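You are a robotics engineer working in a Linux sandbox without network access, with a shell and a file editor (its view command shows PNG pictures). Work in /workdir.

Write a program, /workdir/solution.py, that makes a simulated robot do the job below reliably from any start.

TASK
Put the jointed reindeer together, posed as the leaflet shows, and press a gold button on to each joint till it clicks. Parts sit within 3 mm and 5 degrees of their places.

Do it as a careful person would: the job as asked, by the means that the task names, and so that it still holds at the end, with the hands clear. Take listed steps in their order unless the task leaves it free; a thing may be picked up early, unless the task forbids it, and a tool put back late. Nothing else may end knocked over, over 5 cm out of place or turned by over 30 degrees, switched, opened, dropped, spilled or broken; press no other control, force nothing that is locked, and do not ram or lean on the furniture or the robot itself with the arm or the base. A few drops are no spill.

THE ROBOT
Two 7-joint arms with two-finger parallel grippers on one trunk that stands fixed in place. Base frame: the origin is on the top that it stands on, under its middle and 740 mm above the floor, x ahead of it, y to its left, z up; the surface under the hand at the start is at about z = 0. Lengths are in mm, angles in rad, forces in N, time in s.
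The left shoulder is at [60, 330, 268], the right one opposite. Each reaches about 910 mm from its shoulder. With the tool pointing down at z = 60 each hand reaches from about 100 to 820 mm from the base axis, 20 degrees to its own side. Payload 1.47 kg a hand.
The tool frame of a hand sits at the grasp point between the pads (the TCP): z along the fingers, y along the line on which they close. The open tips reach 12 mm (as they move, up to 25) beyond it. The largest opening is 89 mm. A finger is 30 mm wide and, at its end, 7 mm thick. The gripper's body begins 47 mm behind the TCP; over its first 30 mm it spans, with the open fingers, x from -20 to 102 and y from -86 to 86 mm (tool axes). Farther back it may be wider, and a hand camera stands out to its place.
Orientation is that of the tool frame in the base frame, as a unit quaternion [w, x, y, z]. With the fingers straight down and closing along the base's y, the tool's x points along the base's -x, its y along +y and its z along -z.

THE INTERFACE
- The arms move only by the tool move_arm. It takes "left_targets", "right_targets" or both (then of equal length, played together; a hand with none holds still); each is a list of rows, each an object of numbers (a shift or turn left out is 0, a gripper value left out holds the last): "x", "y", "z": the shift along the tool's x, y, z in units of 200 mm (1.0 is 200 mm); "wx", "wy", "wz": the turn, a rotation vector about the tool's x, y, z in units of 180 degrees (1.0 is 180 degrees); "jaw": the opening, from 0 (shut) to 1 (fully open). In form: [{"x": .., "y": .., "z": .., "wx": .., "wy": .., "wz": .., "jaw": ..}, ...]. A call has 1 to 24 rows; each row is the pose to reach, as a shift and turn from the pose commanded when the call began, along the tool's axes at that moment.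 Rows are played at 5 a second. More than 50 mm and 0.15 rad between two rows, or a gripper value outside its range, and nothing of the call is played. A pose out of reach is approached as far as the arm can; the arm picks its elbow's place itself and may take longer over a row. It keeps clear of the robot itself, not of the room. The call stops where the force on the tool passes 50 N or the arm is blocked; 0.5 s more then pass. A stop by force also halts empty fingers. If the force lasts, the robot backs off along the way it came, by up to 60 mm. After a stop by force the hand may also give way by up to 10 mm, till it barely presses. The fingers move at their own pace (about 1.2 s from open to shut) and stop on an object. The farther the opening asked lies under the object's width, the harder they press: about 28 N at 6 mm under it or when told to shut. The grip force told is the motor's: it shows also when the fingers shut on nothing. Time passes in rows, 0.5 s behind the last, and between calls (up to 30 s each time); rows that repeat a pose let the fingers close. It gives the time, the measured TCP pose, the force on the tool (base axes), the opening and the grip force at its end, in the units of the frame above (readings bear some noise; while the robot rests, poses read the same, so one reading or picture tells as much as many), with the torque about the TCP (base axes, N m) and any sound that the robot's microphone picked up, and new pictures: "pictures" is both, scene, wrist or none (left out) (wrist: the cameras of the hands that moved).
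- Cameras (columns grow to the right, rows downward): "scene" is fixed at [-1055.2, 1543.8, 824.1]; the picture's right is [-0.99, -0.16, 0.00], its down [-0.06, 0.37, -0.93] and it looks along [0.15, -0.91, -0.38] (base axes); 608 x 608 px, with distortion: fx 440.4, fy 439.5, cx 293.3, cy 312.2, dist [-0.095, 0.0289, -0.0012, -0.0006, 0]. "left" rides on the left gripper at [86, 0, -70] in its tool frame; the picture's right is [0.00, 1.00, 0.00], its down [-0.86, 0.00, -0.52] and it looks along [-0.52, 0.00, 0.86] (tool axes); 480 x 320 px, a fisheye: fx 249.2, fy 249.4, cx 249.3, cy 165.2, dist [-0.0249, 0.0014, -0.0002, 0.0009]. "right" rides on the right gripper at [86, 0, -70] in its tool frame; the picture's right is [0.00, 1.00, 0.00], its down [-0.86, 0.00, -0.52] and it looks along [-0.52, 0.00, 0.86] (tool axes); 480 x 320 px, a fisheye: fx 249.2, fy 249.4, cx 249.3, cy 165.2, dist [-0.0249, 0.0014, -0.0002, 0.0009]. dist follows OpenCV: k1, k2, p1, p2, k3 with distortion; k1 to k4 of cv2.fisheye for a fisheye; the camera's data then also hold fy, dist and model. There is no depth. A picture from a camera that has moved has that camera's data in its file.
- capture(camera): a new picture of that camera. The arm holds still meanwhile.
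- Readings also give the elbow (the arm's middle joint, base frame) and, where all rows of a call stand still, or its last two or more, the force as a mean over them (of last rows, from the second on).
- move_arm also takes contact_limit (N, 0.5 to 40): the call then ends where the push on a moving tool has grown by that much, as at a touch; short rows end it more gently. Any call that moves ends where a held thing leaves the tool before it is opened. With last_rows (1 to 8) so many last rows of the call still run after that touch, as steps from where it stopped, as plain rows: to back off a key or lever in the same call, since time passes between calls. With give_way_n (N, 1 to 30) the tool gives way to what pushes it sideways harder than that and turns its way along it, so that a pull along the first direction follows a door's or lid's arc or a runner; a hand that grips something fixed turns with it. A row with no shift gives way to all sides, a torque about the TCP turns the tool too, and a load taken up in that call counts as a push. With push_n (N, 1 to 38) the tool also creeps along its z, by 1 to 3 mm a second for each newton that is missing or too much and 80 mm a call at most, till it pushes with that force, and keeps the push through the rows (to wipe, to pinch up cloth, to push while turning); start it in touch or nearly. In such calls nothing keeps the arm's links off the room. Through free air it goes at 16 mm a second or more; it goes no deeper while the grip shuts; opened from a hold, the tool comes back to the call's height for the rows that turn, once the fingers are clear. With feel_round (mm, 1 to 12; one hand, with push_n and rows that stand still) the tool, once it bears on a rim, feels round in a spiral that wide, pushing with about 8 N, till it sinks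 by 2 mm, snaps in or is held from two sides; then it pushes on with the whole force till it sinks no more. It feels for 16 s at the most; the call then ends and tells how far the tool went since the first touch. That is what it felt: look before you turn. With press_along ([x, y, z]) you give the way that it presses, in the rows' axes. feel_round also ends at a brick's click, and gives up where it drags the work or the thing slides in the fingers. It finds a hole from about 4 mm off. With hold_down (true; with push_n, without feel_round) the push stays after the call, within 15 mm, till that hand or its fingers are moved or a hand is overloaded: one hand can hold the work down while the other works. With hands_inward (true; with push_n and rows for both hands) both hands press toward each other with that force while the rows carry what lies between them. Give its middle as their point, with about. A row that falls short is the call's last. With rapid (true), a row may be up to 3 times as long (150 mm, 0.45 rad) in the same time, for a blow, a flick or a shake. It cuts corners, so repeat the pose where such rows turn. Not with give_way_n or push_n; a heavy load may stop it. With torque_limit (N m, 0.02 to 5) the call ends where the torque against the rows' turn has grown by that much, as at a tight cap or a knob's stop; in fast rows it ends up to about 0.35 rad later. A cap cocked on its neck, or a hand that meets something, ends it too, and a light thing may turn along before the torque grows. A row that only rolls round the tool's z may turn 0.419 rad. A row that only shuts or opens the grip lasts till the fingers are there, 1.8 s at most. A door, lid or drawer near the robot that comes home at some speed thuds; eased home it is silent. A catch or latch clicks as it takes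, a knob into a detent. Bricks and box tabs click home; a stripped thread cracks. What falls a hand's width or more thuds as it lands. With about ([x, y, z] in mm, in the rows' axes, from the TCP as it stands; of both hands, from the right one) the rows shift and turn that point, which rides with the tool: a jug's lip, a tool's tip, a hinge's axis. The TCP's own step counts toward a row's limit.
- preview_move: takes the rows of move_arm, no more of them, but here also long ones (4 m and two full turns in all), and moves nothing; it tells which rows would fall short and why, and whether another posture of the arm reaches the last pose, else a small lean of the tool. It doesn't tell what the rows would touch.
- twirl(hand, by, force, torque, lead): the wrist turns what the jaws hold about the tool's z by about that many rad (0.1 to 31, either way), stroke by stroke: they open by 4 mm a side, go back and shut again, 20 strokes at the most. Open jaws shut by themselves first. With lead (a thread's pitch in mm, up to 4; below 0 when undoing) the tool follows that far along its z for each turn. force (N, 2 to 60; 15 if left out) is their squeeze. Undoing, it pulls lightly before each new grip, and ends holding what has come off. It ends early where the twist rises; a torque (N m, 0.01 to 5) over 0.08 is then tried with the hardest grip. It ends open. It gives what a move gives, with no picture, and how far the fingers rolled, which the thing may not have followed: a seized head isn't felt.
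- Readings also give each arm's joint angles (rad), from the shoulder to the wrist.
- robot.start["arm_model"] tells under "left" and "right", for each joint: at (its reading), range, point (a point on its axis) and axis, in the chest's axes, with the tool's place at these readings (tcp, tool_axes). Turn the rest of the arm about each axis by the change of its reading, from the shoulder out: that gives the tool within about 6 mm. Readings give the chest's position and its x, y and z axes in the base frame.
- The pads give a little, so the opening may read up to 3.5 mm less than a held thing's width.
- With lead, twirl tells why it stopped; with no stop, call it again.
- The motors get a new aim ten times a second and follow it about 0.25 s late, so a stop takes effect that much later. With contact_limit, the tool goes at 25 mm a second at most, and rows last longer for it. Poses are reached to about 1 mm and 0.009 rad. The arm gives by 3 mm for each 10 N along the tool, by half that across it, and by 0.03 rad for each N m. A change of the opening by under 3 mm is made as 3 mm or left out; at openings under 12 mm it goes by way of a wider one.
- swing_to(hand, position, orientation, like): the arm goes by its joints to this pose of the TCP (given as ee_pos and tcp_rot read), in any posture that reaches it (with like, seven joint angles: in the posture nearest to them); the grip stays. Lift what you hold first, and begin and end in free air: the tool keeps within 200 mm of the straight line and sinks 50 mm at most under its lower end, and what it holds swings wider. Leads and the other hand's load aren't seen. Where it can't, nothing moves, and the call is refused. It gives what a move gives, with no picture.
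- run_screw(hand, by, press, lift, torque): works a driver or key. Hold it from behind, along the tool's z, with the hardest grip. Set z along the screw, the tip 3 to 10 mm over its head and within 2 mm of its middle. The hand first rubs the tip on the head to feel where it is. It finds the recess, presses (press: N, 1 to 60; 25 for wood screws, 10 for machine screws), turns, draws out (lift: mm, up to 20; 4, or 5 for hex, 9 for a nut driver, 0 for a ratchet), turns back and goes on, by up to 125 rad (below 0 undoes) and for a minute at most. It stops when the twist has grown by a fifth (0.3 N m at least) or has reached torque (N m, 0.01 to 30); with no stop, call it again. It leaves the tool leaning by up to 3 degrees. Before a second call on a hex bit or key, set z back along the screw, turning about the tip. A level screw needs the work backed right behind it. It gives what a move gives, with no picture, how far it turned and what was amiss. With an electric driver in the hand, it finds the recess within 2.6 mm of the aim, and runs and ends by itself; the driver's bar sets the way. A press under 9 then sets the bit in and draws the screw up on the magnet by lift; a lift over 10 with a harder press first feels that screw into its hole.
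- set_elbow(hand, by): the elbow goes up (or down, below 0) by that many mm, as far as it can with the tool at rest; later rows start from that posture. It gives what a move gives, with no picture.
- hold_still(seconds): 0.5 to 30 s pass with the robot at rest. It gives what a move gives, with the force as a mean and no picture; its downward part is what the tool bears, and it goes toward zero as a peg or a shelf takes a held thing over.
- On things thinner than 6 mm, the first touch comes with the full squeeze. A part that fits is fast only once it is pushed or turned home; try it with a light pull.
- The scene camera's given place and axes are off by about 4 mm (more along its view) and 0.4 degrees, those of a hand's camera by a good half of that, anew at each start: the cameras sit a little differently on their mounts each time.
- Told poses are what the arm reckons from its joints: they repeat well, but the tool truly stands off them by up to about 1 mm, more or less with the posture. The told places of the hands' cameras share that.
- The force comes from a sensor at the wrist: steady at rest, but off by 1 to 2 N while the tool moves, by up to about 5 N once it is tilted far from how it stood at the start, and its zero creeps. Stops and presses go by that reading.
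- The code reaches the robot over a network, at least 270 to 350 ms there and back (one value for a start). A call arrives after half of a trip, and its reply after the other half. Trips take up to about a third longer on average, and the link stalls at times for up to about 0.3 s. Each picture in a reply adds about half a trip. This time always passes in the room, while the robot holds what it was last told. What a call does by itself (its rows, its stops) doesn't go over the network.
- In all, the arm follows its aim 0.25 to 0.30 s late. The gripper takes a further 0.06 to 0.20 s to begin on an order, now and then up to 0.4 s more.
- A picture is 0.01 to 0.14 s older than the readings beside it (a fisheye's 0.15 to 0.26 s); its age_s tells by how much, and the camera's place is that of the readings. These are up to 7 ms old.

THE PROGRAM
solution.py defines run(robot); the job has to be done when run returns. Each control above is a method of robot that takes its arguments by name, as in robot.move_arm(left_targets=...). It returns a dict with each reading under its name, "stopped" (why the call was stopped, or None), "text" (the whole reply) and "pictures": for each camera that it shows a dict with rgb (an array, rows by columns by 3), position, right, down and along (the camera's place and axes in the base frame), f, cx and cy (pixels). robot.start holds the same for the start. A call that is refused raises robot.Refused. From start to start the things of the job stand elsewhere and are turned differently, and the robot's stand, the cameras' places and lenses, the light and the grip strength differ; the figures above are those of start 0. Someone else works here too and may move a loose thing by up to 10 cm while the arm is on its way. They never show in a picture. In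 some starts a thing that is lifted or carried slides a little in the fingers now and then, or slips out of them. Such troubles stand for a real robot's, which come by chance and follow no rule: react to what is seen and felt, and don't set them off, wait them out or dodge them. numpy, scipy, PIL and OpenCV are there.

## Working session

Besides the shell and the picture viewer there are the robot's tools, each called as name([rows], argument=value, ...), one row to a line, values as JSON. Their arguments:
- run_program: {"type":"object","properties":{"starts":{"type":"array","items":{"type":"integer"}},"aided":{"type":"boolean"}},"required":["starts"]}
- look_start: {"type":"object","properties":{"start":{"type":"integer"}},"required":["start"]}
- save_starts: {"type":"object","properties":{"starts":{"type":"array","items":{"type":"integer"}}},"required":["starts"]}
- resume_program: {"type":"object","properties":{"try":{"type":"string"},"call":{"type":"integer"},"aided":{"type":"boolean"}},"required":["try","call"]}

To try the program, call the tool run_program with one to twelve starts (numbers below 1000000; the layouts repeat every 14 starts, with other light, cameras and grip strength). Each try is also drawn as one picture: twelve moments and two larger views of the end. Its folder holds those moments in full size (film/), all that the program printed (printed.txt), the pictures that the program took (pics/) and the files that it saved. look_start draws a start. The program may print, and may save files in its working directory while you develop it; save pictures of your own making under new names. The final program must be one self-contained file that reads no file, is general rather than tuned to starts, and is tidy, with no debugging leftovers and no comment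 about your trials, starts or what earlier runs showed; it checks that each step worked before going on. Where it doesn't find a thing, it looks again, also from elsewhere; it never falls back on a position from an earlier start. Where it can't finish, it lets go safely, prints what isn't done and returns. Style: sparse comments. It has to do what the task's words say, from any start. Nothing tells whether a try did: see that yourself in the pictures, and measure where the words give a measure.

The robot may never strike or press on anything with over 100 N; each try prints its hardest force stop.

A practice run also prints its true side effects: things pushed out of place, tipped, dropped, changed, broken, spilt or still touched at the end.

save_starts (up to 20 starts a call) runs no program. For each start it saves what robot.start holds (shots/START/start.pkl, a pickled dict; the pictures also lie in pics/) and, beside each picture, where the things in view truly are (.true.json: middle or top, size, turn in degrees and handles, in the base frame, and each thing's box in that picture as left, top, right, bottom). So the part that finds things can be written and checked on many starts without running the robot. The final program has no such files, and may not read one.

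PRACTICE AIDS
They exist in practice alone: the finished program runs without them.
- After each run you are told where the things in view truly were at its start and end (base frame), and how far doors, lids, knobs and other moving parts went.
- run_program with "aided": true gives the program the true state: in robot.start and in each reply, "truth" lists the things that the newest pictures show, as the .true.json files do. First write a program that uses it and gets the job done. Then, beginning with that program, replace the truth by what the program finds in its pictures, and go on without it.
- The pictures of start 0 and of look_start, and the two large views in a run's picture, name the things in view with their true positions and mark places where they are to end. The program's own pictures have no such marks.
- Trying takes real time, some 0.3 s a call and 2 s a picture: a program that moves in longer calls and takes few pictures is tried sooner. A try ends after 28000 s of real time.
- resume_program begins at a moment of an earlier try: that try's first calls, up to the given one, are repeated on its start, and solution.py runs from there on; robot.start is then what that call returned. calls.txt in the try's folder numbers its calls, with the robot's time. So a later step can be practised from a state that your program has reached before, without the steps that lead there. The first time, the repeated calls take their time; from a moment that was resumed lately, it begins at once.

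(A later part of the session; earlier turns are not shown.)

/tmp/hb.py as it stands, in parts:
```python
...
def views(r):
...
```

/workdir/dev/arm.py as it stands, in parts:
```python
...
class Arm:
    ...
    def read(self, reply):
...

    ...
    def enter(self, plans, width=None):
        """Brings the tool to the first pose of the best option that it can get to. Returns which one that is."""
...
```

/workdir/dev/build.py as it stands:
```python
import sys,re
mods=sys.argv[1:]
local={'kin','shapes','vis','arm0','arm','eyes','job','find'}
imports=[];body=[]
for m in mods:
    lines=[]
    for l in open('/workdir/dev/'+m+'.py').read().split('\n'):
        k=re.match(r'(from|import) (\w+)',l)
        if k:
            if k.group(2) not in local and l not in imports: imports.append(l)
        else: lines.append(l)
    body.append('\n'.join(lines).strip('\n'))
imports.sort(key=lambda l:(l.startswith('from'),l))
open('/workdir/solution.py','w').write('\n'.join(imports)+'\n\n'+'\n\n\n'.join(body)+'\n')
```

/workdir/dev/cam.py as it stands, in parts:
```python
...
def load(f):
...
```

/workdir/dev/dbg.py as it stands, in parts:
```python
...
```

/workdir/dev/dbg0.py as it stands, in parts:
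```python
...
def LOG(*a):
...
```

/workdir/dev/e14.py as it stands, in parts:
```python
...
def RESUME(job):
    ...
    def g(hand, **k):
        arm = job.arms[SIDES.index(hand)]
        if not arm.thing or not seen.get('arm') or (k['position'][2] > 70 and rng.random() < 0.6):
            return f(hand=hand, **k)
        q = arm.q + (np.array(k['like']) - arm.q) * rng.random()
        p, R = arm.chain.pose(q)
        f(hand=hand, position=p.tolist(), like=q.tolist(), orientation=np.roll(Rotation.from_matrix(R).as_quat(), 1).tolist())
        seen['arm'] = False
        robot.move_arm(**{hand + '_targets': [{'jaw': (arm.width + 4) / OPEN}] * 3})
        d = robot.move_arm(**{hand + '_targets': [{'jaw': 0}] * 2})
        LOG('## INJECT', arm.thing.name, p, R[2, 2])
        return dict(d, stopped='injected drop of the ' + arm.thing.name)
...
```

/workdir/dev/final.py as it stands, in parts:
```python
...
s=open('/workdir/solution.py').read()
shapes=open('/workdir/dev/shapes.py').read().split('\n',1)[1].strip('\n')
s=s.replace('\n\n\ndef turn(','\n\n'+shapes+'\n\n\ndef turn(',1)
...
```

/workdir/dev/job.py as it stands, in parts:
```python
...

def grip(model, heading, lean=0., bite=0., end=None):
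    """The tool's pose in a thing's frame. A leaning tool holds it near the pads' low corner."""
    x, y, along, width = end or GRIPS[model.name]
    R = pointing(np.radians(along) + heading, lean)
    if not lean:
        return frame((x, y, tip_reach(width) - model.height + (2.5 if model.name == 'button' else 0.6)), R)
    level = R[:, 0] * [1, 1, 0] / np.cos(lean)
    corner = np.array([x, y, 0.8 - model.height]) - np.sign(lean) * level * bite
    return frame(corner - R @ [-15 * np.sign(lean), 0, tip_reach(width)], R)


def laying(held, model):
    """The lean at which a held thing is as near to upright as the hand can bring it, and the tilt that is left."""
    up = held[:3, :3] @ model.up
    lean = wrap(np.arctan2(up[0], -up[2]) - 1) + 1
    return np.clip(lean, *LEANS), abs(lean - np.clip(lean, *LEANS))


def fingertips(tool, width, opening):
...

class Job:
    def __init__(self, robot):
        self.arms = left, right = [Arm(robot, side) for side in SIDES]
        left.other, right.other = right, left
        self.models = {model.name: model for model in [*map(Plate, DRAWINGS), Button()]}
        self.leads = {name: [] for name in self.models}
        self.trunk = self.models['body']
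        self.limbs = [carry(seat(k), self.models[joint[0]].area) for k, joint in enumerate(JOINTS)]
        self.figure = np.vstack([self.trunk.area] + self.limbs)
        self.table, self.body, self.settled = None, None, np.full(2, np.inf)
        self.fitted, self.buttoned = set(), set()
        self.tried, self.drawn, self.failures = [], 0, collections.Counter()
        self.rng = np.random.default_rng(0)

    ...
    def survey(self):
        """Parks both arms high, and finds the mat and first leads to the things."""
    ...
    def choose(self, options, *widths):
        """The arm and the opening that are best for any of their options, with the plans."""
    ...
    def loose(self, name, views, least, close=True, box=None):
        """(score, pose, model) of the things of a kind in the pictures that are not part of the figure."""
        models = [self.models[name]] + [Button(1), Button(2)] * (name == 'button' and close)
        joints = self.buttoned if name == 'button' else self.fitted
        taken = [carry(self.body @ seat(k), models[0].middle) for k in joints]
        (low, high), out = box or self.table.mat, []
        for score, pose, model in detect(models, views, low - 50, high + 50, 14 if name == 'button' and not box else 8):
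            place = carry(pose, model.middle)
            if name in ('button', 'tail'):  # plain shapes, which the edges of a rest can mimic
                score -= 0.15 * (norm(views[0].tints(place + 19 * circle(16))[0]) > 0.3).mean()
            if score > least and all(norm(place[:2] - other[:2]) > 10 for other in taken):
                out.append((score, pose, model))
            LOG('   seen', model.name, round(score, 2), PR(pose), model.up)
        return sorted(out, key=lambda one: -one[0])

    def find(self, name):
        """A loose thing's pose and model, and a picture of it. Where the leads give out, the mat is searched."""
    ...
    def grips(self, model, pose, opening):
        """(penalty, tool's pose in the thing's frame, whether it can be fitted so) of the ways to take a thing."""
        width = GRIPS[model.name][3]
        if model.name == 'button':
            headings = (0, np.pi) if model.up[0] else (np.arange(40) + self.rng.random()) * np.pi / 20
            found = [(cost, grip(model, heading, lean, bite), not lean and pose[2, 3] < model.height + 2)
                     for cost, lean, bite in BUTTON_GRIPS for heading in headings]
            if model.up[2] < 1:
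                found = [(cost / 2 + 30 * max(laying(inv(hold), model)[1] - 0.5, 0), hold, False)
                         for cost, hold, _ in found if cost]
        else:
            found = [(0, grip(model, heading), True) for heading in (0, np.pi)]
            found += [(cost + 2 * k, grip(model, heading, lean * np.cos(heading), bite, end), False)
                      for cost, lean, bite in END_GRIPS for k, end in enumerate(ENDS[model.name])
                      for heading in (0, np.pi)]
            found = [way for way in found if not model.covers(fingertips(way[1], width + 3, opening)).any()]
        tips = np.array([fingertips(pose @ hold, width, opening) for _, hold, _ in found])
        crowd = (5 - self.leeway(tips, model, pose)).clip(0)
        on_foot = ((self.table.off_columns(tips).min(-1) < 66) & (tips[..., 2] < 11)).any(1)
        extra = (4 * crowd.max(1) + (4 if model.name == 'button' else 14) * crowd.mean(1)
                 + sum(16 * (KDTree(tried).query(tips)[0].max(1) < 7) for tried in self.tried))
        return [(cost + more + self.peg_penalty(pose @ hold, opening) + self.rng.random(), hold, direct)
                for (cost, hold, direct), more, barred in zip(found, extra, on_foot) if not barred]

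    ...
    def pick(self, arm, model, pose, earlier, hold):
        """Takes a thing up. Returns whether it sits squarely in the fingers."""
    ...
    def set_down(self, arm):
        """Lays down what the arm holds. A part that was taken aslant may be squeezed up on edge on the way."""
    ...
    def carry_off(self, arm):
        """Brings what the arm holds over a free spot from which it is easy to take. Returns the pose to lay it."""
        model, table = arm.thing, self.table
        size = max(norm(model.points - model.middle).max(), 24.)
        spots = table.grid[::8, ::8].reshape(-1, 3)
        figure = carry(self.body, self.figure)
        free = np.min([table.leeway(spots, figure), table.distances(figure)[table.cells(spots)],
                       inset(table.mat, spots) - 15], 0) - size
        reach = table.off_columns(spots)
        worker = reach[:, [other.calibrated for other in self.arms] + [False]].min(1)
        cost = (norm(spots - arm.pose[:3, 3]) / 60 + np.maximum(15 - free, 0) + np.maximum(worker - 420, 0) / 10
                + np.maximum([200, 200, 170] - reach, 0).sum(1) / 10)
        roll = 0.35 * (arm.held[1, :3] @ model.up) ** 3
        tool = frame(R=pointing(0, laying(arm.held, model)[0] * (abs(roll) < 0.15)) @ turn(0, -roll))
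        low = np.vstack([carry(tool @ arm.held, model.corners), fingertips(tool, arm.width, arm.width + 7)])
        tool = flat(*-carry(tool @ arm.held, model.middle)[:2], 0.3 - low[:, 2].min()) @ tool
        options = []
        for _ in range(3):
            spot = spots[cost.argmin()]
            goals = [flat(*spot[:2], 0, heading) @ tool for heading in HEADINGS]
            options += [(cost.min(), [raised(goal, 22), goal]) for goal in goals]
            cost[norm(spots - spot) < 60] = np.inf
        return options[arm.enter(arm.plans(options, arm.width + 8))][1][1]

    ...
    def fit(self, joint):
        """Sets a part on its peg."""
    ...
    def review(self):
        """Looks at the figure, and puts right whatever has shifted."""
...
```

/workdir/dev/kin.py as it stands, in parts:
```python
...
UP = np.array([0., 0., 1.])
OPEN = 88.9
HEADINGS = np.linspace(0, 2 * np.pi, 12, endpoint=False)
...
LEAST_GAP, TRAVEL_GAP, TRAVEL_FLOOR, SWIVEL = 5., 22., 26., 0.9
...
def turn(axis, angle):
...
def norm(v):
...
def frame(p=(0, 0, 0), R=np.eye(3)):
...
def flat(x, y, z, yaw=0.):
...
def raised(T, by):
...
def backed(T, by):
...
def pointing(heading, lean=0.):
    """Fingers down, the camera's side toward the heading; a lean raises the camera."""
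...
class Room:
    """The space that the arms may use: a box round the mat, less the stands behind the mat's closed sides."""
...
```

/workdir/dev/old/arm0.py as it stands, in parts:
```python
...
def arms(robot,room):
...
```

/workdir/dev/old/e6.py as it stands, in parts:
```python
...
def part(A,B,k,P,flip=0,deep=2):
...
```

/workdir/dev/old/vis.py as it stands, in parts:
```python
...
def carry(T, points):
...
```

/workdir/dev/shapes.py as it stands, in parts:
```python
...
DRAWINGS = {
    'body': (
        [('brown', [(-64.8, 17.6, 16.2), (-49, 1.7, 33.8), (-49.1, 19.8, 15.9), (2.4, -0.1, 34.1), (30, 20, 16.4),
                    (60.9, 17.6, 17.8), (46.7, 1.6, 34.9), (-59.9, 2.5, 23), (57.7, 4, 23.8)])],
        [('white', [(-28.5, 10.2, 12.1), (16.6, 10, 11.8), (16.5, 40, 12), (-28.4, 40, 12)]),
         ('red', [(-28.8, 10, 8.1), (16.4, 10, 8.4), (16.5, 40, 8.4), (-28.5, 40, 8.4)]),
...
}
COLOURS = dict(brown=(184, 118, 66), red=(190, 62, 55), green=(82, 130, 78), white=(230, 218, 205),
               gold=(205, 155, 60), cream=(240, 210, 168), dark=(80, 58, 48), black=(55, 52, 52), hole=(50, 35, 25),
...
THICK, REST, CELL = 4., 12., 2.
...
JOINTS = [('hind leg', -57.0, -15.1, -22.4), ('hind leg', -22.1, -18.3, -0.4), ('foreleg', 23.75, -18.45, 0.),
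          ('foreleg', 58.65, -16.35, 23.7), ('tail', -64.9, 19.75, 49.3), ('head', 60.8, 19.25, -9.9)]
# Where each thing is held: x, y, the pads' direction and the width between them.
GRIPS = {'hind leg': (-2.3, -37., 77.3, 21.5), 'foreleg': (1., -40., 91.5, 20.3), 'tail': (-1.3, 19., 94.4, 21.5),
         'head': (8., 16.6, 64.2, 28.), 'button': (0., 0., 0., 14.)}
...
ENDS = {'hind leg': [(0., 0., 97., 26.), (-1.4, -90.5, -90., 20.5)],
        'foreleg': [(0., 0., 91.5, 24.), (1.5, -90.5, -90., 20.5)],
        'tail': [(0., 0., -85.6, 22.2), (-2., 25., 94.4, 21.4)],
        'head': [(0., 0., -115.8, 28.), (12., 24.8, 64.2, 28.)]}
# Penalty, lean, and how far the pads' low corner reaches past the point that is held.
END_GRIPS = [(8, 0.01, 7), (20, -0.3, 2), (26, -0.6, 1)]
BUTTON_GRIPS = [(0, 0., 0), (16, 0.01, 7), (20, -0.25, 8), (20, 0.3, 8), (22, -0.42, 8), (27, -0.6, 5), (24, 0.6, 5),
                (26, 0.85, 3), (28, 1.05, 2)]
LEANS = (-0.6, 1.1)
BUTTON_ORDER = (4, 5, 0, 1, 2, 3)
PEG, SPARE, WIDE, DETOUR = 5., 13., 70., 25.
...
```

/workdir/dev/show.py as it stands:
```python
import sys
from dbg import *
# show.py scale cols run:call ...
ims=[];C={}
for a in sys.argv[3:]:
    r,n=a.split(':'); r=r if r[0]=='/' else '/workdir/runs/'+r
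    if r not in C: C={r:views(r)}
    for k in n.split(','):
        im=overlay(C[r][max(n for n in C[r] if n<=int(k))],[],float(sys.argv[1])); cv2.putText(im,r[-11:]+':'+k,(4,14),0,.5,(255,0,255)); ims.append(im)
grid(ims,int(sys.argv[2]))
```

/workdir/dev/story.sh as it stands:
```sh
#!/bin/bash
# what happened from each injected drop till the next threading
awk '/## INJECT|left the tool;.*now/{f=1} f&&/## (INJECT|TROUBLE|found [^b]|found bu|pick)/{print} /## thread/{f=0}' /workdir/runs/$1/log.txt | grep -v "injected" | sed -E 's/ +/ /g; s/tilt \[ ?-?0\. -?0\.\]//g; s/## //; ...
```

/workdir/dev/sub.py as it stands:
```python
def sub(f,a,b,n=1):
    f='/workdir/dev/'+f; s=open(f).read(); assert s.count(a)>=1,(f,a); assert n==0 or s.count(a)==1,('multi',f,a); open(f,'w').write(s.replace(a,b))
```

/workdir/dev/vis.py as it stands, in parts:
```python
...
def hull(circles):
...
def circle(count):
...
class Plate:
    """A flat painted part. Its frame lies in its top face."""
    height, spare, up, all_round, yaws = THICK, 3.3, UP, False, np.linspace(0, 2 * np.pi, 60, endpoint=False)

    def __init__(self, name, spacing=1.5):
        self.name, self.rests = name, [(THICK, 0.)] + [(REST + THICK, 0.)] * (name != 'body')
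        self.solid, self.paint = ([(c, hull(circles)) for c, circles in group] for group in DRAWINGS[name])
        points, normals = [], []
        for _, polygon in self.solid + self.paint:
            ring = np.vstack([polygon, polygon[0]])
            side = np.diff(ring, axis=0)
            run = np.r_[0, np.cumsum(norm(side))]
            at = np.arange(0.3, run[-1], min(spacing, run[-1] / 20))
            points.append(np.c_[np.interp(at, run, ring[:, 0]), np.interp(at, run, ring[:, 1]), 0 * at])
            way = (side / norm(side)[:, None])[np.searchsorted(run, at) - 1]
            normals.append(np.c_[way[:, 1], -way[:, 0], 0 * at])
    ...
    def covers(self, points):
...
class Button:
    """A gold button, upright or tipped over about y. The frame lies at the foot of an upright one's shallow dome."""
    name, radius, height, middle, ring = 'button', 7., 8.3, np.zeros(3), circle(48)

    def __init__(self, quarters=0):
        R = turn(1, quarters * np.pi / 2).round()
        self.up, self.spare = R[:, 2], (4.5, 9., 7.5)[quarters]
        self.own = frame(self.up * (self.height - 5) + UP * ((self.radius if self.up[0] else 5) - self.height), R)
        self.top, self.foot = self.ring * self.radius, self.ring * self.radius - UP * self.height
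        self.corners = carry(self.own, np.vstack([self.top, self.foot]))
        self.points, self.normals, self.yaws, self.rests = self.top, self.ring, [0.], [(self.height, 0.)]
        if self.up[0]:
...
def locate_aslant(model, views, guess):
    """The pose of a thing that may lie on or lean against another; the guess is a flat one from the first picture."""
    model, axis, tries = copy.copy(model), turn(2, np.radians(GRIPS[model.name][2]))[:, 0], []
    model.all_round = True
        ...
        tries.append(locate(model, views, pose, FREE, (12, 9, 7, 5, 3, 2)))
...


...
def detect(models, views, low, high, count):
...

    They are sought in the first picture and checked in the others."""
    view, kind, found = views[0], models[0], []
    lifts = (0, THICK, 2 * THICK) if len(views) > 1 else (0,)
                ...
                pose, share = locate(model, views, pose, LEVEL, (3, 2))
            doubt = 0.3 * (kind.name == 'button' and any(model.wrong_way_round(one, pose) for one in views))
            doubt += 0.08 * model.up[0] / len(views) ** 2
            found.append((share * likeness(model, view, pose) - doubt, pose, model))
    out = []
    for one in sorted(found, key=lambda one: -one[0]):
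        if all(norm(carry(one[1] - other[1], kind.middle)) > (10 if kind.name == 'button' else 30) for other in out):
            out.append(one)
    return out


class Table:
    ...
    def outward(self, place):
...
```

View /tmp/m.png

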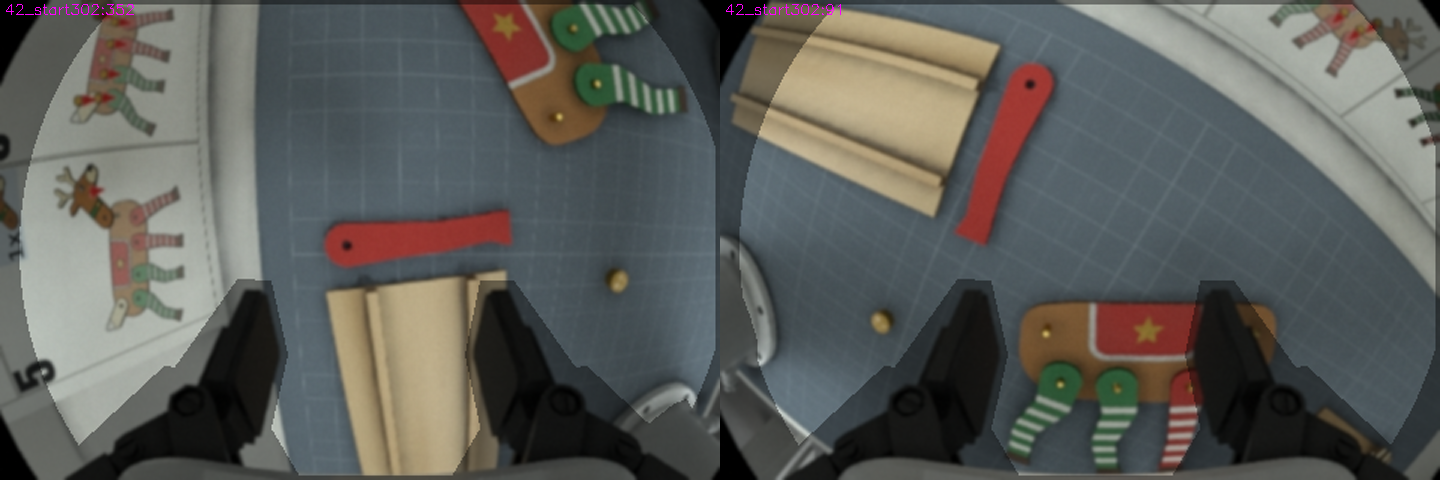

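```bash
cd /workdir/dev; cp job.py job_v42.py; cp vis.py vis_v42.py; grep -n "GRIPS\[\|ENDS\[\|LEANS" job.py vis.py arm.py fake.py sim.py | cut -c1-150; python3 - <<'EOF'
from sub import sub
sub('vis.py', '''    """A flat painted part. Its frame lies in its top face."""
    height, spare, up, all_round, yaws = THICK, 3.3, UP, False, np.linspace(0, 2 * np.pi, 60, endpoint=False)

    def __init__(self, name, spacing=1.5):
        self.name, self.rests = name, [(THICK, 0.)] + [(REST + THICK, 0.)] * (name != 'body')
        self.solid, self.paint = ([(c, hull(circles)) for c, circles in group] for group in DRAWINGS[name])
''', '''    """A flat part, with its painted face (side 1) or its plain back (-1) up. The frame lies in the upper face."""
    height, spare, all_round, yaws = THICK, 3.3, False, np.linspace(0, 2 * np.pi, 60, endpoint=False)

    def __init__(self, name, side=1, spacing=1.5):
        self.name, self.up, self.rests = name, side * UP, [(THICK, 0.)] + [(REST + THICK, 0.)] * (name != 'body')
        self.holds = [(side * x, y, np.radians(90 + side * (along - 90)), width) for x, y, along, width in HOLDS[name]]
        self.solid, self.paint = ([(c, hull(np.multiply(circles, (side, 1, 1)))) for c, circles in group]
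                                  for group in DRAWINGS[name])
        if side < 0:
            self.solid, self.paint = [(BACKS[name], polygon) for _, polygon in self.solid], self.paint[-1:]
''')
sub('vis.py', '''    name, radius, height, middle, ring = 'button', 7., 8.3, np.zeros(3), circle(48)
''', '''    name, radius, height, middle, ring, holds = 'button', 7., 8.3, np.zeros(3), circle(48), HOLDS['button']
''')
sub('vis.py', "turn(2, np.radians(GRIPS[model.name][2]))[:, 0]", "turn(2, model.holds[0][2])[:, 0]")
sub('vis.py', '''    for one in sorted(found, key=lambda one: -one[0]):
        if all(norm(carry(one[1] - other[1], kind.middle)) > (10 if kind.name == 'button' else 30) for other in out):
            out.append(one)
''', '''    for score, pose, model in sorted(found, key=lambda one: -one[0]):
        if all(norm(carry(pose, model.middle) - carry(at, other.middle)) > apart for _, at, other in out):
            out.append((score, pose, model))
''')
sub('vis.py', '''    out = []
    for score, pose''', '''    out, apart = [], 10 if models[0].name == 'button' else 30
    for score, pose''')
sub('vis.py', "view, kind, found = views[0], models[0], []", "view, found = views[0], []")
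sub('vis.py', "0.3 * (kind.name == 'button' and", "0.3 * (model.name == 'button' and")
s=open('shapes.py').read()
i=s.index('# Where each thing is held'); j=s.index('# Penalty, lean')
s=s[:i]+'''# Where things are held: x, y, the pads' direction and the width. A part's ends come last and point outward.
HOLDS = {'hind leg': [(-2.3, -37., 77.3, 21.5), (0., 0., 97., 26.), (-1.4, -90.5, -90., 20.5)],
         'foreleg': [(1., -40., 91.5, 20.3), (0., 0., 91.5, 24.), (1.5, -90.5, -90., 20.5)],
         'tail': [(-1.3, 19., 94.4, 21.5), (0., 0., -85.6, 22.2), (-2., 25., 94.4, 21.4)],
         'head': [(8., 16.6, 64.2, 28.), (0., 0., -115.8, 28.), (12., 24.8, 64.2, 28.)],
         'button': [(0., 0., 0., 14.)], 'body': []}
WIDTHS = {name: holds[0][3] for name, holds in HOLDS.items() if holds}
'''+s[j:]
s=s.replace("COLOURS = dict(", "BACKS = {'hind leg': 'green', 'foreleg': 'red', 'tail': 'cream', 'head': 'brown'}\nCOLOURS = dict(")
s=s.replace("LEANS = (-0.6, 1.1)\n", "")
open('shapes.py','w').write(s)
sub('job.py', '''def grip(model, heading, lean=0., bite=0., end=None):''', '''def grip(model, heading, lean=0., bite=0., end=0):''')
sub('job.py', '''    x, y, along, width = end or GRIPS[model.name]
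    R = pointing(np.radians(along) + heading, lean)''', '''    x, y, along, width = model.holds[end]
    R = pointing(along + heading, lean)''')
sub('job.py', '''    return np.clip(lean, *LEANS), abs(lean - np.clip(lean, *LEANS))
''', '''    best = np.clip(lean, -0.6, 1.1 if model.name == 'button' else 1.27)
    return best, abs(lean - best)
''')
sub('job.py', '''            found += [(cost + 2 * k, grip(model, heading, lean * np.cos(heading), bite, end), False)
                      for cost, lean, bite in END_GRIPS for k, end in enumerate(ENDS[model.name])
                      for heading in (0, np.pi)]
            found = [way for way in found if not model.covers(fingertips(way[1], width + 3, opening)).any()]
''', '''            found += [(cost + 2 * end, grip(model, heading, lean * np.cos(heading), bite, end), False)
                      for cost, lean, bite in END_GRIPS for end in (1, 2) for heading in (0, np.pi)]
            found = [(cost, hold, direct) for cost, hold, direct in found if laying(inv(hold), model)[1] < 1.4
                     and not model.covers(fingertips(hold, width + 3, opening)).any()]
''')
sub('shapes.py', "END_GRIPS = [(8, 0.01, 7), (20, -0.3, 2), (26, -0.6, 1)]", "END_GRIPS = [(6, 0.01, 7), (18, -0.3, 2), (24, -0.6, 1)]")
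import re
s=open('job.py').read()
s=re.sub(r"\bGRIPS\[([\w.]+)\]\[3\]", r"WIDTHS[\1]", s)
open('job.py','w').write(s)
EOF
grep -n "\bGRIPS\b\|ENDS" *.py | grep -v "_v[0-9]" | cut -c1-120
```

```text
job.py:15:    x, y, along, width = end or GRIPS[model.name]
job.py:28:    return np.clip(lean, *LEANS), abs(lean - np.clip(lean, *LEANS))
job.py:225:        width = GRIPS[model.name][3]
job.py:236:                      for cost, lean, bite in END_GRIPS for k, end in enumerate(ENDS[model.name])
job.py:276:        width = GRIPS[name][3]
job.py:334:        view, width = arm.look(), GRIPS[model.name][3]
job.py:387:            if width < 0.6 * GRIPS[arm.thing.name][3]:
job.py:525:        width = GRIPS[model.name][3]
vis.py:254:    model, axis, tries = copy.copy(model), turn(2, np.radians(GRIPS[model.name][2]))[:, 0], []
sim.py:79:                for x,y,z,w in ([(j[1],j[2],5,5) for j in JOINTS] if t[0]=='body' else [(*e[:2],0,e[3]) for e in [GRIPS[t[0]]]+ENDS.get(t[0]
e12.py:7:        for k, end in enumerate(ENDS[name]):
e12.py:12:                    arm, plans, w = job.choose(lambda arm, _: [(0, [backed(pose @ h, 22), pose @ h]) for h in 
sim.py:79:                for x,y,z,w in ([(j[1],j[2],5,5) for j in JOINTS] if t[0]=='body' else [(*e[:2],0,e[3]) for e 
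```

```bash
cd /workdir/dev; python3 - <<'EOF'
from sub import sub
import re
s=open('sim.py').read(); s=re.sub(r"\[GRIPS\[t\[0\]\]\]\+ENDS\.get\(t\[0\],\s*\[\]\)", "HOLDS[t[0]]", s); assert 'ENDS' not in s; open('sim.py','w').write(s)
sub('job.py', '''        self.leads = {name: [] for name in self.models}
''', '''        self.overturned = [Plate(name, -1) for name in BACKS] + [Button(1), Button(2)]
        self.leads = {name: [] for name in self.models}
''')
sub('job.py', '''        models = [self.models[name]] + [Button(1), Button(2)] * (name == 'button' and close)
''', '''        models = [self.models[name]] + [model for model in self.overturned if close and model.name == name]
''')
sub('job.py', '''        tool = flat(*-carry(tool @ arm.held, model.middle)[:2], 0.3 - low[:, 2].min()) @ tool
''', '''        tool = raised(tool, 0.3 - low[:, 2].min())
        x, y, z = carry(tool @ arm.held, model.middle)
        tool = flat(max(z - 10, 0) - x, -y, 0) @ tool  # a face-down part is stood on end and tips toward the hand
''')
EOF
cat > e19.py <<'EOF'
from job import *
def flips(self):
    if self.table is None:
        self.survey()
    self.review()
    for joint in ORDER:
        if joint in self.fitted: continue
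        name = JOINTS[joint][0]
        if joint not in DONE:
            pose, model, view = self.find(name)
            model = copy.copy(model); model.up = -UP
            opening = WIDTHS[name] + SPARE
            grips = self.grips(model, pose, opening)
            arm, plans, _ = self.choose(lambda arm, _: [(c, [backed(pose @ h, 22), pose @ h]) for c, h, _ in grips], opening)
            self.pick(arm, model, pose, view, grips[arm.enter(plans, opening)][1])
            DONE.add(joint)
            self.set_down(arm)
            LOG('## INJECT', name)
        self.fit(joint)
DONE, ORDER = set(), (4, 5, 0, 2)
Job.work = flips
EOF
python3 build.py kin shapes vis arm dbg0 job e19; python3 -c "
from job import *
for n in BACKS:
    m=Plate(n,-1); print(n,len(m.points),m.middle,m.holds)
"
```

```text
hind leg 199 [  1.70441459 -36.20345489   0.        ] [(2.3, -37.0, np.float64(1.7924531417981764), 21.5), (-0.0, 0.0, np.float64(1.4486232791552935), 26.0), (1.4, -90.5, np.float64(4.71238898038469), 20.5)]
foreleg 186 [ -0.66802444 -38.48879837   0.        ] [(-1.0, -40.0, np.float64(1.5446163880149817), 20.3), (-0.0, 0.0, np.float64(1.5446163880149817), 24.0), (-1.5, -90.5, np.float64(4.71238898038469), 20.5)]
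tail 112 [ 0.37453184 15.71535581  0.        ] [(1.3, 19.0, np.float64(1.494001839707146), 21.5), (-0.0, 0.0, np.float64(4.6355944932969395), 22.2), (2.0, 25.0, np.float64(1.494001839707146), 21.4)]
head 330 [-19.69109357  37.64599775   0.        ] [(-8.0, 16.6, np.float64(2.0210912738094335), 28.0), (-0.0, 0.0, np.float64(5.162683927399227), 28.0), (-12.0, 24.8, np.float64(2.0210912738094335), 28.0)]
```

run_program(starts=[302], aided=true)

```text
start 302: the program ran to its end; ended at 201 s after 95 calls; force stops 0; side effects: none; picture: runs/043_start302/film.png
truly, at the start (base frame, mm): reindeer body middle [214.0, -5.0, 7.0], turned -62.0 degrees; reindeer hind leg middle [268.0, 360.0, 14.0], turned -83.0 degrees; reindeer hind leg middle [282.0, 247.0, 14.0], turned -83.0 degrees; reindeer foreleg middle [274.0, 303.0, 14.0], turned -83.0 degrees; reindeer foreleg middle [288.0, 190.0, 14.0], turned -83.0 degrees; reindeer tail middle [182.0, -182.0, 14.0], turned -97.0 degrees; reindeer head middle [186.0, -279.0, 14.0], turned -97.0 degrees; snap button middle [70.0, -113.0, 5.0], turned -123.0 degrees; snap button middle [9.0, -221.0, 5.0], turned -123.0 degrees; snap button middle [13.0, 117.0, 5.0], turned -63.0 degrees; snap button middle [21.0, -259.0, 5.0], turned -80.0 degrees; snap button middle [157.0, 166.0, 5.0], turned -99.0 degrees; leaflet middle [509.0, -15.0, 131.0], turned -88.0 degrees; ribbed rest middle [278.0, 275.0, 6.0], turned 7.0 degrees; ribbed rest middle [187.0, -239.0, 6.0], turned -7.0 degrees
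truly, at the end (base frame, mm): reindeer body middle [230.0, 2.0, 7.0], turned -62.0 degrees; reindeer hind leg middle [268.0, 360.0, 14.0], turned -83.0 degrees; reindeer hind leg middle [282.0, 247.0, 14.0], turned -83.0 degrees; reindeer foreleg middle [274.0, 303.0, 14.0], turned -83.0 degrees; reindeer foreleg middle [288.0, 190.0, 14.0], turned -83.0 degrees; reindeer tail middle [194.0, -182.0, 14.0], turned -97.0 degrees; reindeer head middle [186.0, -279.0, 14.0], turned -97.0 degrees; snap button middle [70.0, -113.0, 5.0], turned -123.0 degrees; snap button middle [4.0, 163.0, 5.0], turned -58.0 degrees; snap button middle [9.0, -221.0, 5.0], turned -123.0 degrees; snap button middle [13.0, 117.0, 5.0], turned -63.0 degrees; snap button middle [21.0, -259.0, 5.0], turned -80.0 degrees; snap button middle [157.0, 166.0, 5.0], turned -99.0 degrees; ribbed rest middle [278.0, 275.0, 6.0], turned 7.0 degrees; ribbed rest middle [187.0, -239.0, 6.0], turned -7.0 degrees; leaflet middle [509.0, -15.0, 131.0], turned -88.0 degrees
Trying again: no way there for the right arm
Trying again: no way there for the right arm
Trying again: no way there for the right arm
Trying again: no way there for the right arm
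Trying again: no way there for the right arm
Trying again: no way there for the right arm
Trying again: no way there for the right arm
Trying again: no way there for the right arm
Trying again: no way there for the right arm
Trying again: no way there for the right arm
While clearing the hands: no way there for the right arm
Not done: hind leg, hind leg, foreleg, foreleg, tail, head, button on the hind leg, button on the hind leg, button on the foreleg, button on the foreleg, button on the tail, button on the head
```

```bash
cd /workdir/runs; bash ../dev/story.sh 043_start302 | head -50
```

```text
(no output)
```

```bash
cd /workdir/runs; awk '/## pick tail/{f=1} f' 043_start302/log.txt | sed -E 's/ +/ /g' | cut -c1-190 | head -22; sed -n 300,348p ../dev/kin.py
```

```text
 37 75 ## pick tail [ 0.25 -1.05 0. ] yaw -0.1 tilt [-0. -0.] 1.0 [-2.21 27.71 25.88] yaw 94.4 tilt [-32.4 0. ]
 37 76 right move [ 197.4 -181.9 51.8] err [-0.4 -0.3 0.3] f [-1. 0. -1.1] w 34.8 clr 69 time: 164.4
 37 77 right move [ 190.6 -181.7 41.9] err [ 0.3 -0.4 0.1] f [-0.9 0.1 -0.9] w 34.8 clr 71 time: 166.1
 37 78 right move [ 190.6 -181.7 41.8] err [ 0.3 -0.4 0.2] f [-0.8 0.4 -1. ] w 34.8 clr 71 time: 167.2
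 37 79 right move [ 190.6 -181.7 41.8] err [ 0.3 -0.4 0.2] f [-0.8 0.1 -0.7] w 21.2 clr 71 time: 169.0
 37 80 right move [ 203. -182. 59.9] err [ 0.3 -0.3 -0. ] f [-1.2 0. -1. ] w 21.2 clr 66 time: 170.5
 38 80 plans []
 38 80 ## TROUBLE no way there for the right arm
 38 81 right move [ 203. -182. 59.9] err [ 0.2 -0.3 -0.1] f [-1.2 0. -0.9] w 21.2 clr 66 time: 172.5
 39 82 right move [ 203. -182. 66.] err [-0.1 0. -0. ] f [-1.1 0. -1.4] w 21.2 clr 68 time: 174.2
 39 82 plans []
 39 82 ## TROUBLE no way there for the right arm
 39 83 right move [ 203. -182. 66.] err [-0.1 0. -0.1] f [-0.9 0.2 -1. ] w 21.2 clr 68 time: 175.7
 39 83 plans []
 39 83 ## TROUBLE no way there for the right arm
 39 84 right move [ 203. -182. 66.] err [-0.1 0. -0.1] f [-1. 0.1 -1.1] w 21.2 clr 68 time: 177.7
 40 84 plans []
 40 84 ## TROUBLE no way there for the right arm
 40 85 right move [ 203. -182. 66.] err [-0.1 0. -0.1] f [-1. 0.1 -1.2] w 21.2 clr 68 time: 179.7
 40 85 plans []
 40 85 ## TROUBLE no way there for the right arm
 40 86 right move [ 203. -182. 66.] err [-0.1 0. -0.1] f [-1. -0.1 -1.2] w 21.2 clr 68 time: 181.8
    def route(self, start, goal, rng, wanted, known):
        """Postures that lead from start to goal along straight lines in joint space with the wanted margins, or None.

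        Ways that keep the hand low and pointing down are tried first, postures known from earlier ways last."""
        ends = np.array([start, goal])
        have = self.margins(ends)

        def free(a, b):
            q = np.linspace(a, b, int(np.abs(b - a) @ EFFORT / 0.035) + 2)
            away = np.maximum(np.abs(q[:, None] - ends)[..., :6].max(-1, keepdims=True) - 0.1, 0)
            bad = np.flatnonzero((self.margins(q) < np.minimum((have + 25 * away).min(1), wanted) - 2).any(1))
            return (q[-1], True) if not len(bad) else (q[max(bad[0] - 2, 0)], False)

        if free(start, goal)[1]:
            return [start, goal]
        aims = start + (goal - start) * rng.random((30000, 1))
        aims += rng.uniform(0.15, 0.9, (len(aims), 1)) * rng.normal(size=aims.shape)
        (p, R), (elbow, swivel) = self.chain.pose(aims), self.chain.elbow(aims)
        stray = np.abs(p[:, 2] - 100) / 100 + 3 * R[:, 2, 2] + (np.abs(aims[:, None] - ends) @ EFFORT).sum(1) / 3
        order = np.argsort(stray)
        order = order[((self.chain.slack(aims) > 0.1) & (elbow > 445) & (swivel < SWIVEL) & (p[:, 2] > wanted[1] + 20)
                       & (inset(self.room.mat, p) > wanted[2]))[order]]
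        aims = aims[order[np.geomspace(600, len(order) + 599, 1500).astype(int) - 600]]
        trees = [[(start, None)], [(goal, None)]]
        for n, aim in enumerate([*aims[self.clearance(aims) > wanted[0]], *np.repeat(known, 2, 0)]):
            for tree in trees[::1 if n % 2 else -1]:
                near = tree[int((np.abs(np.array([node[0] for node in tree]) - aim) @ EFFORT).argmin())]
                aim, met = free(near[0], aim)
                tree.append((aim, near))
            if met:
                break
        else:
            return None
        path = []
        for tree in trees:
            node, path = tree[-1], path[::-1]
            while node:
                path.append(node[0])
                node = node[1]
        for _ in range(40):
            i, j = sorted(rng.choice(len(path) - 1, 2))
            a, b = (path[k] + (path[k + 1] - path[k]) * rng.random() for k in (i, j))
            if j > i and free(a, b)[1]:
                path[i + 1:j + 1] = [a, b]
        out = [0]
        while out[-1] < len(path) - 1:
            last = out[-1]
            out.append(next(j for j in range(len(path) - 1, last, -1) if j == last + 1 or free(path[last], path[j])[1]))
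        return [path[i] for i in out]
```

```bash
cd /workdir/dev; ls ../shots | head -30 | paste -sd' '; cat > /tmp/t7.py <<'EOF'
import sys,pickle,types; sys.path.insert(0,'/workdir/dev')
import builtins; builtins.LOG=lambda *a: None
from job import *
st=pickle.load(open('/workdir/shots/8/start.pkl','rb'))
job=Job(types.SimpleNamespace(start=st)); arm=job.arms[1]
mat=(np.array([-10.,-440]),np.array([410.,420]))
arm.room=Room((np.array([-540,-600]),np.array([640,600])),mat,[(1,410)]); arm.floor=TRAVEL_FLOOR
arm.other.home=arm.other.plans([(0,[frame((295,320,320),pointing(-0.6,0.15))])],OPEN)[0][3]
for lean,z in ((1.1,35),(1.2,42),(1.27,42),(1.27,100)):
    print(lean,z)
    for x in (100,200,300,370):
        out=[]
        for y in (-400,-300,-200,-100,0,100):
            p=arm.plans([(0,[frame((x,y,z+22),pointing(h,lean)),frame((x,y,z),pointing(h,lean))]) for h in HEADINGS],30,False)
            out.append('%4.0f'%p[0][0] if p else '   -')
        print(x,*out)
EOF
python3 /tmp/t7.py
```

```text
0 1 10 1000 1001 1002 11 12 13 14 15 16 17 19 2 20 29 3 4 43 5 57 6 7 8 9 999998
1.1 35
100    -    -    1    1    8    1
200    2    1    1    1    2    1
300    1    1    1    1    1    2
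370    7    5    5    4    5    3
1.2 42
100    -    -    3    3   11    4
200    3    3    3    3    4    4
300    3    3    3    3    3    4
370    6    4    4    4    4    4
1.27 42
100    -    -    8    8    -    9
200    8    8    8    8   10   10
300    8    8    8    8    9    9
370   12    9    8    9    9    9
1.27 100
100    -    -    1    2    -    1
200    2    0    2    2    2    1
300    1    0    2    0    2    2
370    3    1    1    1    1    1
```

```bash
cd /workdir/dev; sed -i 's/((1.1,35),(1.2,42),(1.27,42),(1.27,100))/((1.2,30),(1.17,30))/; s/for x in (100,200,300,370)/for x in (200,370)/' /tmp/t7.py; python3 /tmp/t7.py; sed -i "s/else 1.27)/else 1.2)/" job.py; python3 build.py kin shapes vis arm dbg0 job e19
```

```text
1.2 30
200    9    9    9    9   10   11
370   13    9    9    9   10   10
1.17 30
200    6    6    6    6    7    7
370   10    7    7    7    7    7
```

run_program(starts=[302], aided=true)

```text
start 302: the program ran to its end; ended at 636 s after 330 calls; force stops 0; side effects: none; picture: runs/044_start302/film.png
truly, at the start (base frame, mm): reindeer body middle [214.0, -5.0, 7.0], turned -62.0 degrees; reindeer hind leg middle [268.0, 360.0, 14.0], turned -83.0 degrees; reindeer hind leg middle [282.0, 247.0, 14.0], turned -83.0 degrees; reindeer foreleg middle [274.0, 303.0, 14.0], turned -83.0 degrees; reindeer foreleg middle [288.0, 190.0, 14.0], turned -83.0 degrees; reindeer tail middle [182.0, -182.0, 14.0], turned -97.0 degrees; reindeer head middle [186.0, -279.0, 14.0], turned -97.0 degrees; snap button middle [70.0, -113.0, 5.0], turned -123.0 degrees; snap button middle [9.0, -221.0, 5.0], turned -123.0 degrees; snap button middle [13.0, 117.0, 5.0], turned -63.0 degrees; snap button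 middle [21.0, -259.0, 5.0], turned -80.0 degrees; snap button middle [157.0, 166.0, 5.0], turned -99.0 degrees; leaflet middle [509.0, -15.0, 131.0], turned -88.0 degrees; ribbed rest middle [278.0, 275.0, 6.0], turned 7.0 degrees; ribbed rest middle [187.0, -239.0, 6.0], turned -7.0 degrees
truly, at the end (base frame, mm): reindeer body middle [230.0, 3.0, 7.0], turned -63.0 degrees; reindeer hind leg middle [268.0, 360.0, 14.0], turned -83.0 degrees; reindeer hind leg middle [282.0, 247.0, 14.0], turned -83.0 degrees; reindeer foreleg middle [274.0, 303.0, 14.0], turned -83.0 degrees; reindeer foreleg middle [288.0, 190.0, 14.0], turned -83.0 degrees; reindeer tail middle [220.0, 87.0, 6.0], turned -14.0 degrees; reindeer head middle [321.0, -55.0, 4.0], turned -73.0 degrees; snap button middle [70.0, -113.0, 5.0], turned -123.0 degrees; snap button middle [4.0, 163.0, 5.0], turned -58.0 degrees; snap button middle [9.0, -221.0, 5.0], turned -123.0 degrees; snap button middle [13.0, 117.0, 5.0], turned -63.0 degrees; snap button middle [21.0, -259.0, 5.0], turned -80.0 degrees; snap button middle [157.0, 166.0, 5.0], turned -99.0 degrees; ribbed rest middle [278.0, 275.0, 6.0], turned 7.0 degrees; ribbed rest middle [187.0, -239.0, 6.0], turned -7.0 degrees; leaflet middle [509.0, -15.0, 131.0], turned -88.0 degrees
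Trying again: stopped (right hand): the held thing left the tool; the commanded pose is now the measured one
Trying again: out of reach
Trying again: out of reach
Trying again: out of reach
Trying again: out of reach
Trying again: out of reach
Trying again: out of reach
Trying again: out of reach
Trying again: out of reach
Trying again: out of reach
Trying again: out of reach
Not done: hind leg, hind leg, foreleg, foreleg, button on the hind leg, button on the hind leg, button on the foreleg, button on the foreleg, button on the tail, button on the head
```

```bash
cd /workdir/runs; bash ../dev/story.sh 044_start302 | head -50
```

```text
30 86 INJECT tail
33 91 found tail 0.9 [288.7 -239.1 4. ] yaw 7.7  [-0. -0. -1.]
34 97 pick tail [0.1 0.3 0. ] yaw 0.0  1.0 [2.2 27.7 25.8] yaw 85.6 tilt [-32.4 0. ]
35 106 TROUBLE stopped (right hand): the held thing left the tool; the commanded pose is now the measured one
38 117 found tail 0.9 [349.2 -223.8 4. ] yaw 83.8  [0. 0. 1.]
39 122 pick tail [0.0 0.3 0. ] yaw -0.2  1.0 [-1.3 19. 21.5] yaw 94.4 
44 164 INJECT head
46 171 found head 0.9 [279.9 -318.6 4. ] yaw -174.5  [0. 0. 1.]
49 180 pick head [-0.0 -0.3 -0. ] yaw -0.1  0.9 [8. 16.6 21.3] yaw -115.8 
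```

```bash
cd /workdir/runs; awk '($2>=101 && $2<=107) || ($2>=152 && $2<=164)' 044_start302/log.txt | sed -E 's/ +/ /g; s/\[[^]]*\] dq/dq/' | cut -c1-150; grep "## pick head" 044_start302/log.txt; grep -B3 "out of reach" 044_start302/log.txt | head -4 | cut -c1-150; grep " head " 044_start302/truth.txt | awk '$1>=171' | head -1;  python3 ../dev/show.py 1.5 2 044_start302:91,171
```

```text
 34 101 right move [ 287.3 -211.1 29.7] err [-0.1 0.2 0.5] f [ 1.3 -0.3 0.9] w 21.2 clr 53 time: 204.8
 34 102 right move [ 286.6 -198.7 47.8] err [ 0.2 -0.1 0.1] f [ 1. -0.5 0.2] w 21.2 clr 60 time: 206.3
 34 103 right move [ 286.5 -199. 61.7] err [-0.3 -0.7 -0.2] f [ 1.3 -0.4 0.2] w 21.2 clr 65 time: 207.5
 34 103 plans [(11.6, 9), (11.9, 10), (11.9, 21), (12.0, 10)]
 35 104 right swing [ 286. -173. 63.] dq 0.12 clr 70 time: 210.5
 35 105 right swing [281. -45. 86.] dq 0.1 clr 80 time: 213.8
 35 106 right swing [ 303. -184. 58.] dq 0.02 clr 37 time: 216.2 / stopped (right hand): the held thing left the tool; the commanded pose is now the m
 35 106 ## TROUBLE stopped (right hand): the held thing left the tool; the commanded pose is now the measured one
 35 107 right move [ 303.2 -184.2 58.1] err [-0.1 0.1 -0. ] f [1.4 0. 0.4] w 0.0 clr 37 time: 217.7
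 35 107 plans [(2.1, 88), (2.1, 88), (2.4, 88), (2.5, 88)]
 42 152 right move [ 179.7 -269.3 51.6] err [-0.2 -0.1 0.3] f [-1.5 0.4 -1.1] w 40.9 clr 20 time: 296.4
 42 153 right move [ 173.9 -265.7 41.7] err [-0. -0.6 0.4] f [-1.1 0.1 -1.4] w 40.9 clr 15 time: 298.3
 42 154 right move [ 173.9 -265.7 41.3] err [-0.4 0.1 -0.1] f [-1.4 0.1 -1.3] w 40.9 clr 15 time: 299.4
 42 155 right move [ 173.9 -265.7 41.3] err [-0.2 -0. -0. ] f [-1.5 -0.2 -1.4] w 28.1 clr 18 time: 301.2
 42 156 right move [ 184.4 -272.3 59.5] err [-0. -0.5 0.1] f [-1.6 0.5 -1.6] w 28.1 clr 28 time: 302.7
 42 157 right move [ 224.6 -272.2 61.2] err [ 0.8 -0. 0.4] f [-1.4 0.1 -1.5] w 28.1 clr 56 time: 303.9
 43 157 plans [(22.0, 9), (22.0, 9), (22.3, 9), (22.8, 21)]
 44 158 right swing [ 284. -243. 83.] dq 0.09 clr 48 time: 308.7
 44 159 right swing [ 303. -286. 66.] dq 0.03 clr 36 time: 310.4
 44 160 right swing [ 305. -299. 67.] dq 0.02 clr 35 time: 311.6
 44 161 right move [ 305.4 -299.5 59.3] err [ 0.1 -0.2 -0.2] f [1.5 0.3 0.4] w 28.1 clr 33 time: 312.9
 44 162 right move [ 305.4 -299.5 37.3] err [ 0.1 -0.2 0.2] f [1.5 0.2 1.5] w 28.1 clr 17 time: 315.8 / stopped in row 8 (right hand): the force on th
 44 163 right move [ 305.4 -299.5 37.5] err [ 0.1 -0.2 -0.1] f [1.4 0.5 0.7] w 35.1 clr 17 time: 317.3
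 44 164 right move [ 305.4 -299.5 59.5] err [-0.3 -0.6 -0.3] f [1.3 0.5 0.6] w 35.1 clr 31 time: 319.0
 44 164 ## INJECT head
  42  150 ## pick head [ 0.07 -0.07 -0.  ] yaw -0.1 tilt [-0.  0.] 0.96 [13.13 27.15 25.72] yaw 64.2 tilt [-32.4   0. ]
  49  180 ## pick head [-0.02 -0.3  -0.  ] yaw -0.1 tilt [-0. -0.] 0.91 [ 8.   16.6  21.37] yaw -115.8 tilt [0. 0.]
  54  211    seen hind leg 0.15 [267.18 373.73   4.  ] yaw 77.1 tilt [0. 0.] [-0. -0. -1.]
  54  211    seen hind leg 0.14 [239.68 248.56   4.  ] yaw -173.2 tilt [-0.  0.] [-0. -0. -1.]
  54  211 ## found hind leg 0.91 [321.05 251.18  16.  ] yaw -82.6 tilt [-0.  0.] [0. 0. 1.]
  54  211 ## TROUBLE out of reach
171 reindeer head [259.0, -361.0, 2.0] -175.0 [77.0, 109.0, 4.0] {'tilt': 0, 'foot_top_z': [0.0, 4.0]}
```

View /tmp/m.png

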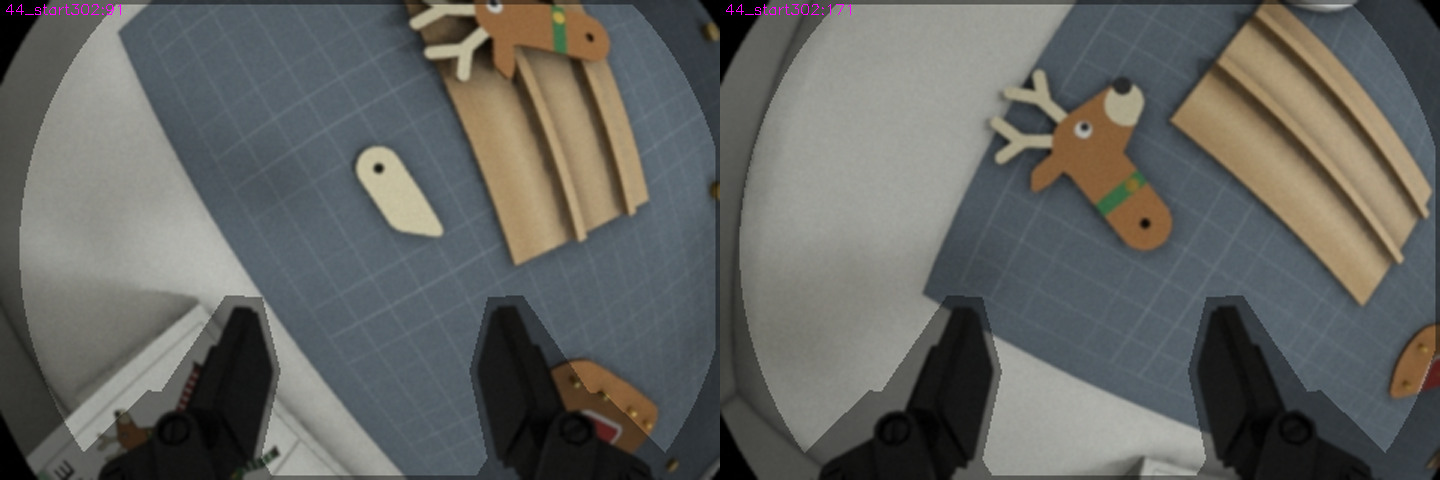

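```bash
cd /workdir/dev; python3 - <<'EOF'
from sub import sub
sub('job.py', '''    best = np.clip(lean, -0.6, 1.1 if''', '''    if model.name != 'button' and lean > 2 and (lean > 2.6 or carry(held, model.middle)[0] > 12):
        return lean - np.pi, np.pi  # a face-down part can only be turned over hanging by its end
    best = np.clip(lean, -0.6, 1.1 if''')
sub('job.py', '''            if model.up[2] < 1:
                found = [(cost / 2 + 30 * max(laying(inv(hold), model)[1] - 0.5, 0), hold, False)
                         for cost, hold, _ in found if cost]
''', '')
sub('job.py', "for cost, lean, bite in BUTTON_GRIPS for heading in headings]", "for cost, lean, bite in BUTTON_GRIPS for heading in headings if lean or upright]")
sub('job.py', '''        width = WIDTHS[model.name]
        if model.name == 'button':
            headings''', '''        width, upright = WIDTHS[model.name], model.up[2] > 0
        if model.name == 'button':
            headings''')
sub('job.py', '''            found = [(cost, hold, direct) for cost, hold, direct in found if laying(inv(hold), model)[1] < 1.4
                     and not model.covers(fingertips(hold, width + 3, opening)).any()]
''', '''            found = [way for way in found if not model.covers(fingertips(way[1], width + 3, opening)).any()]
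        if not upright:
            found = [(cost / 2 + 30 * max(laying(inv(hold), model)[1] - 0.5, 0), hold, False)
                     for cost, hold, _ in found]
''')
sub('job.py', '''            options += [(cost.min(), [raised(goal, 22), goal]) for goal in goals]
''', '''            options += [(cost.min() + 3 * tilt * abs(goal[1, 1]), [raised(goal, 22), goal]) for goal in goals]
''')
sub('job.py', '''        roll = 0.35 * (arm.held[1, :3] @ model.up) ** 3
        tool = frame(R=pointing(0, laying(arm.held, model)[0] * (abs(roll) < 0.15)) @ turn(0, -roll))
''', '''        (lean, tilt), roll = laying(arm.held, model), 0.35 * (arm.held[1, :3] @ model.up) ** 3
        tool = frame(R=pointing(0, lean * (abs(roll) < 0.15)) @ turn(0, -roll))
''')
EOF
sed -i 's/DONE, ORDER = set(), (4, 5, 0, 2)/DONE, ORDER = set(), (5, 0, 2, 4, 1, 3)/; s/        if joint not in DONE:/        while joint not in DONE:/; s/            DONE.add(joint)/            if laying(arm.held, model)[1] < 2: DONE.add(joint)/' e19.py; python3 build.py kin shapes vis arm dbg0 job e19
```

```text
(no output)
```

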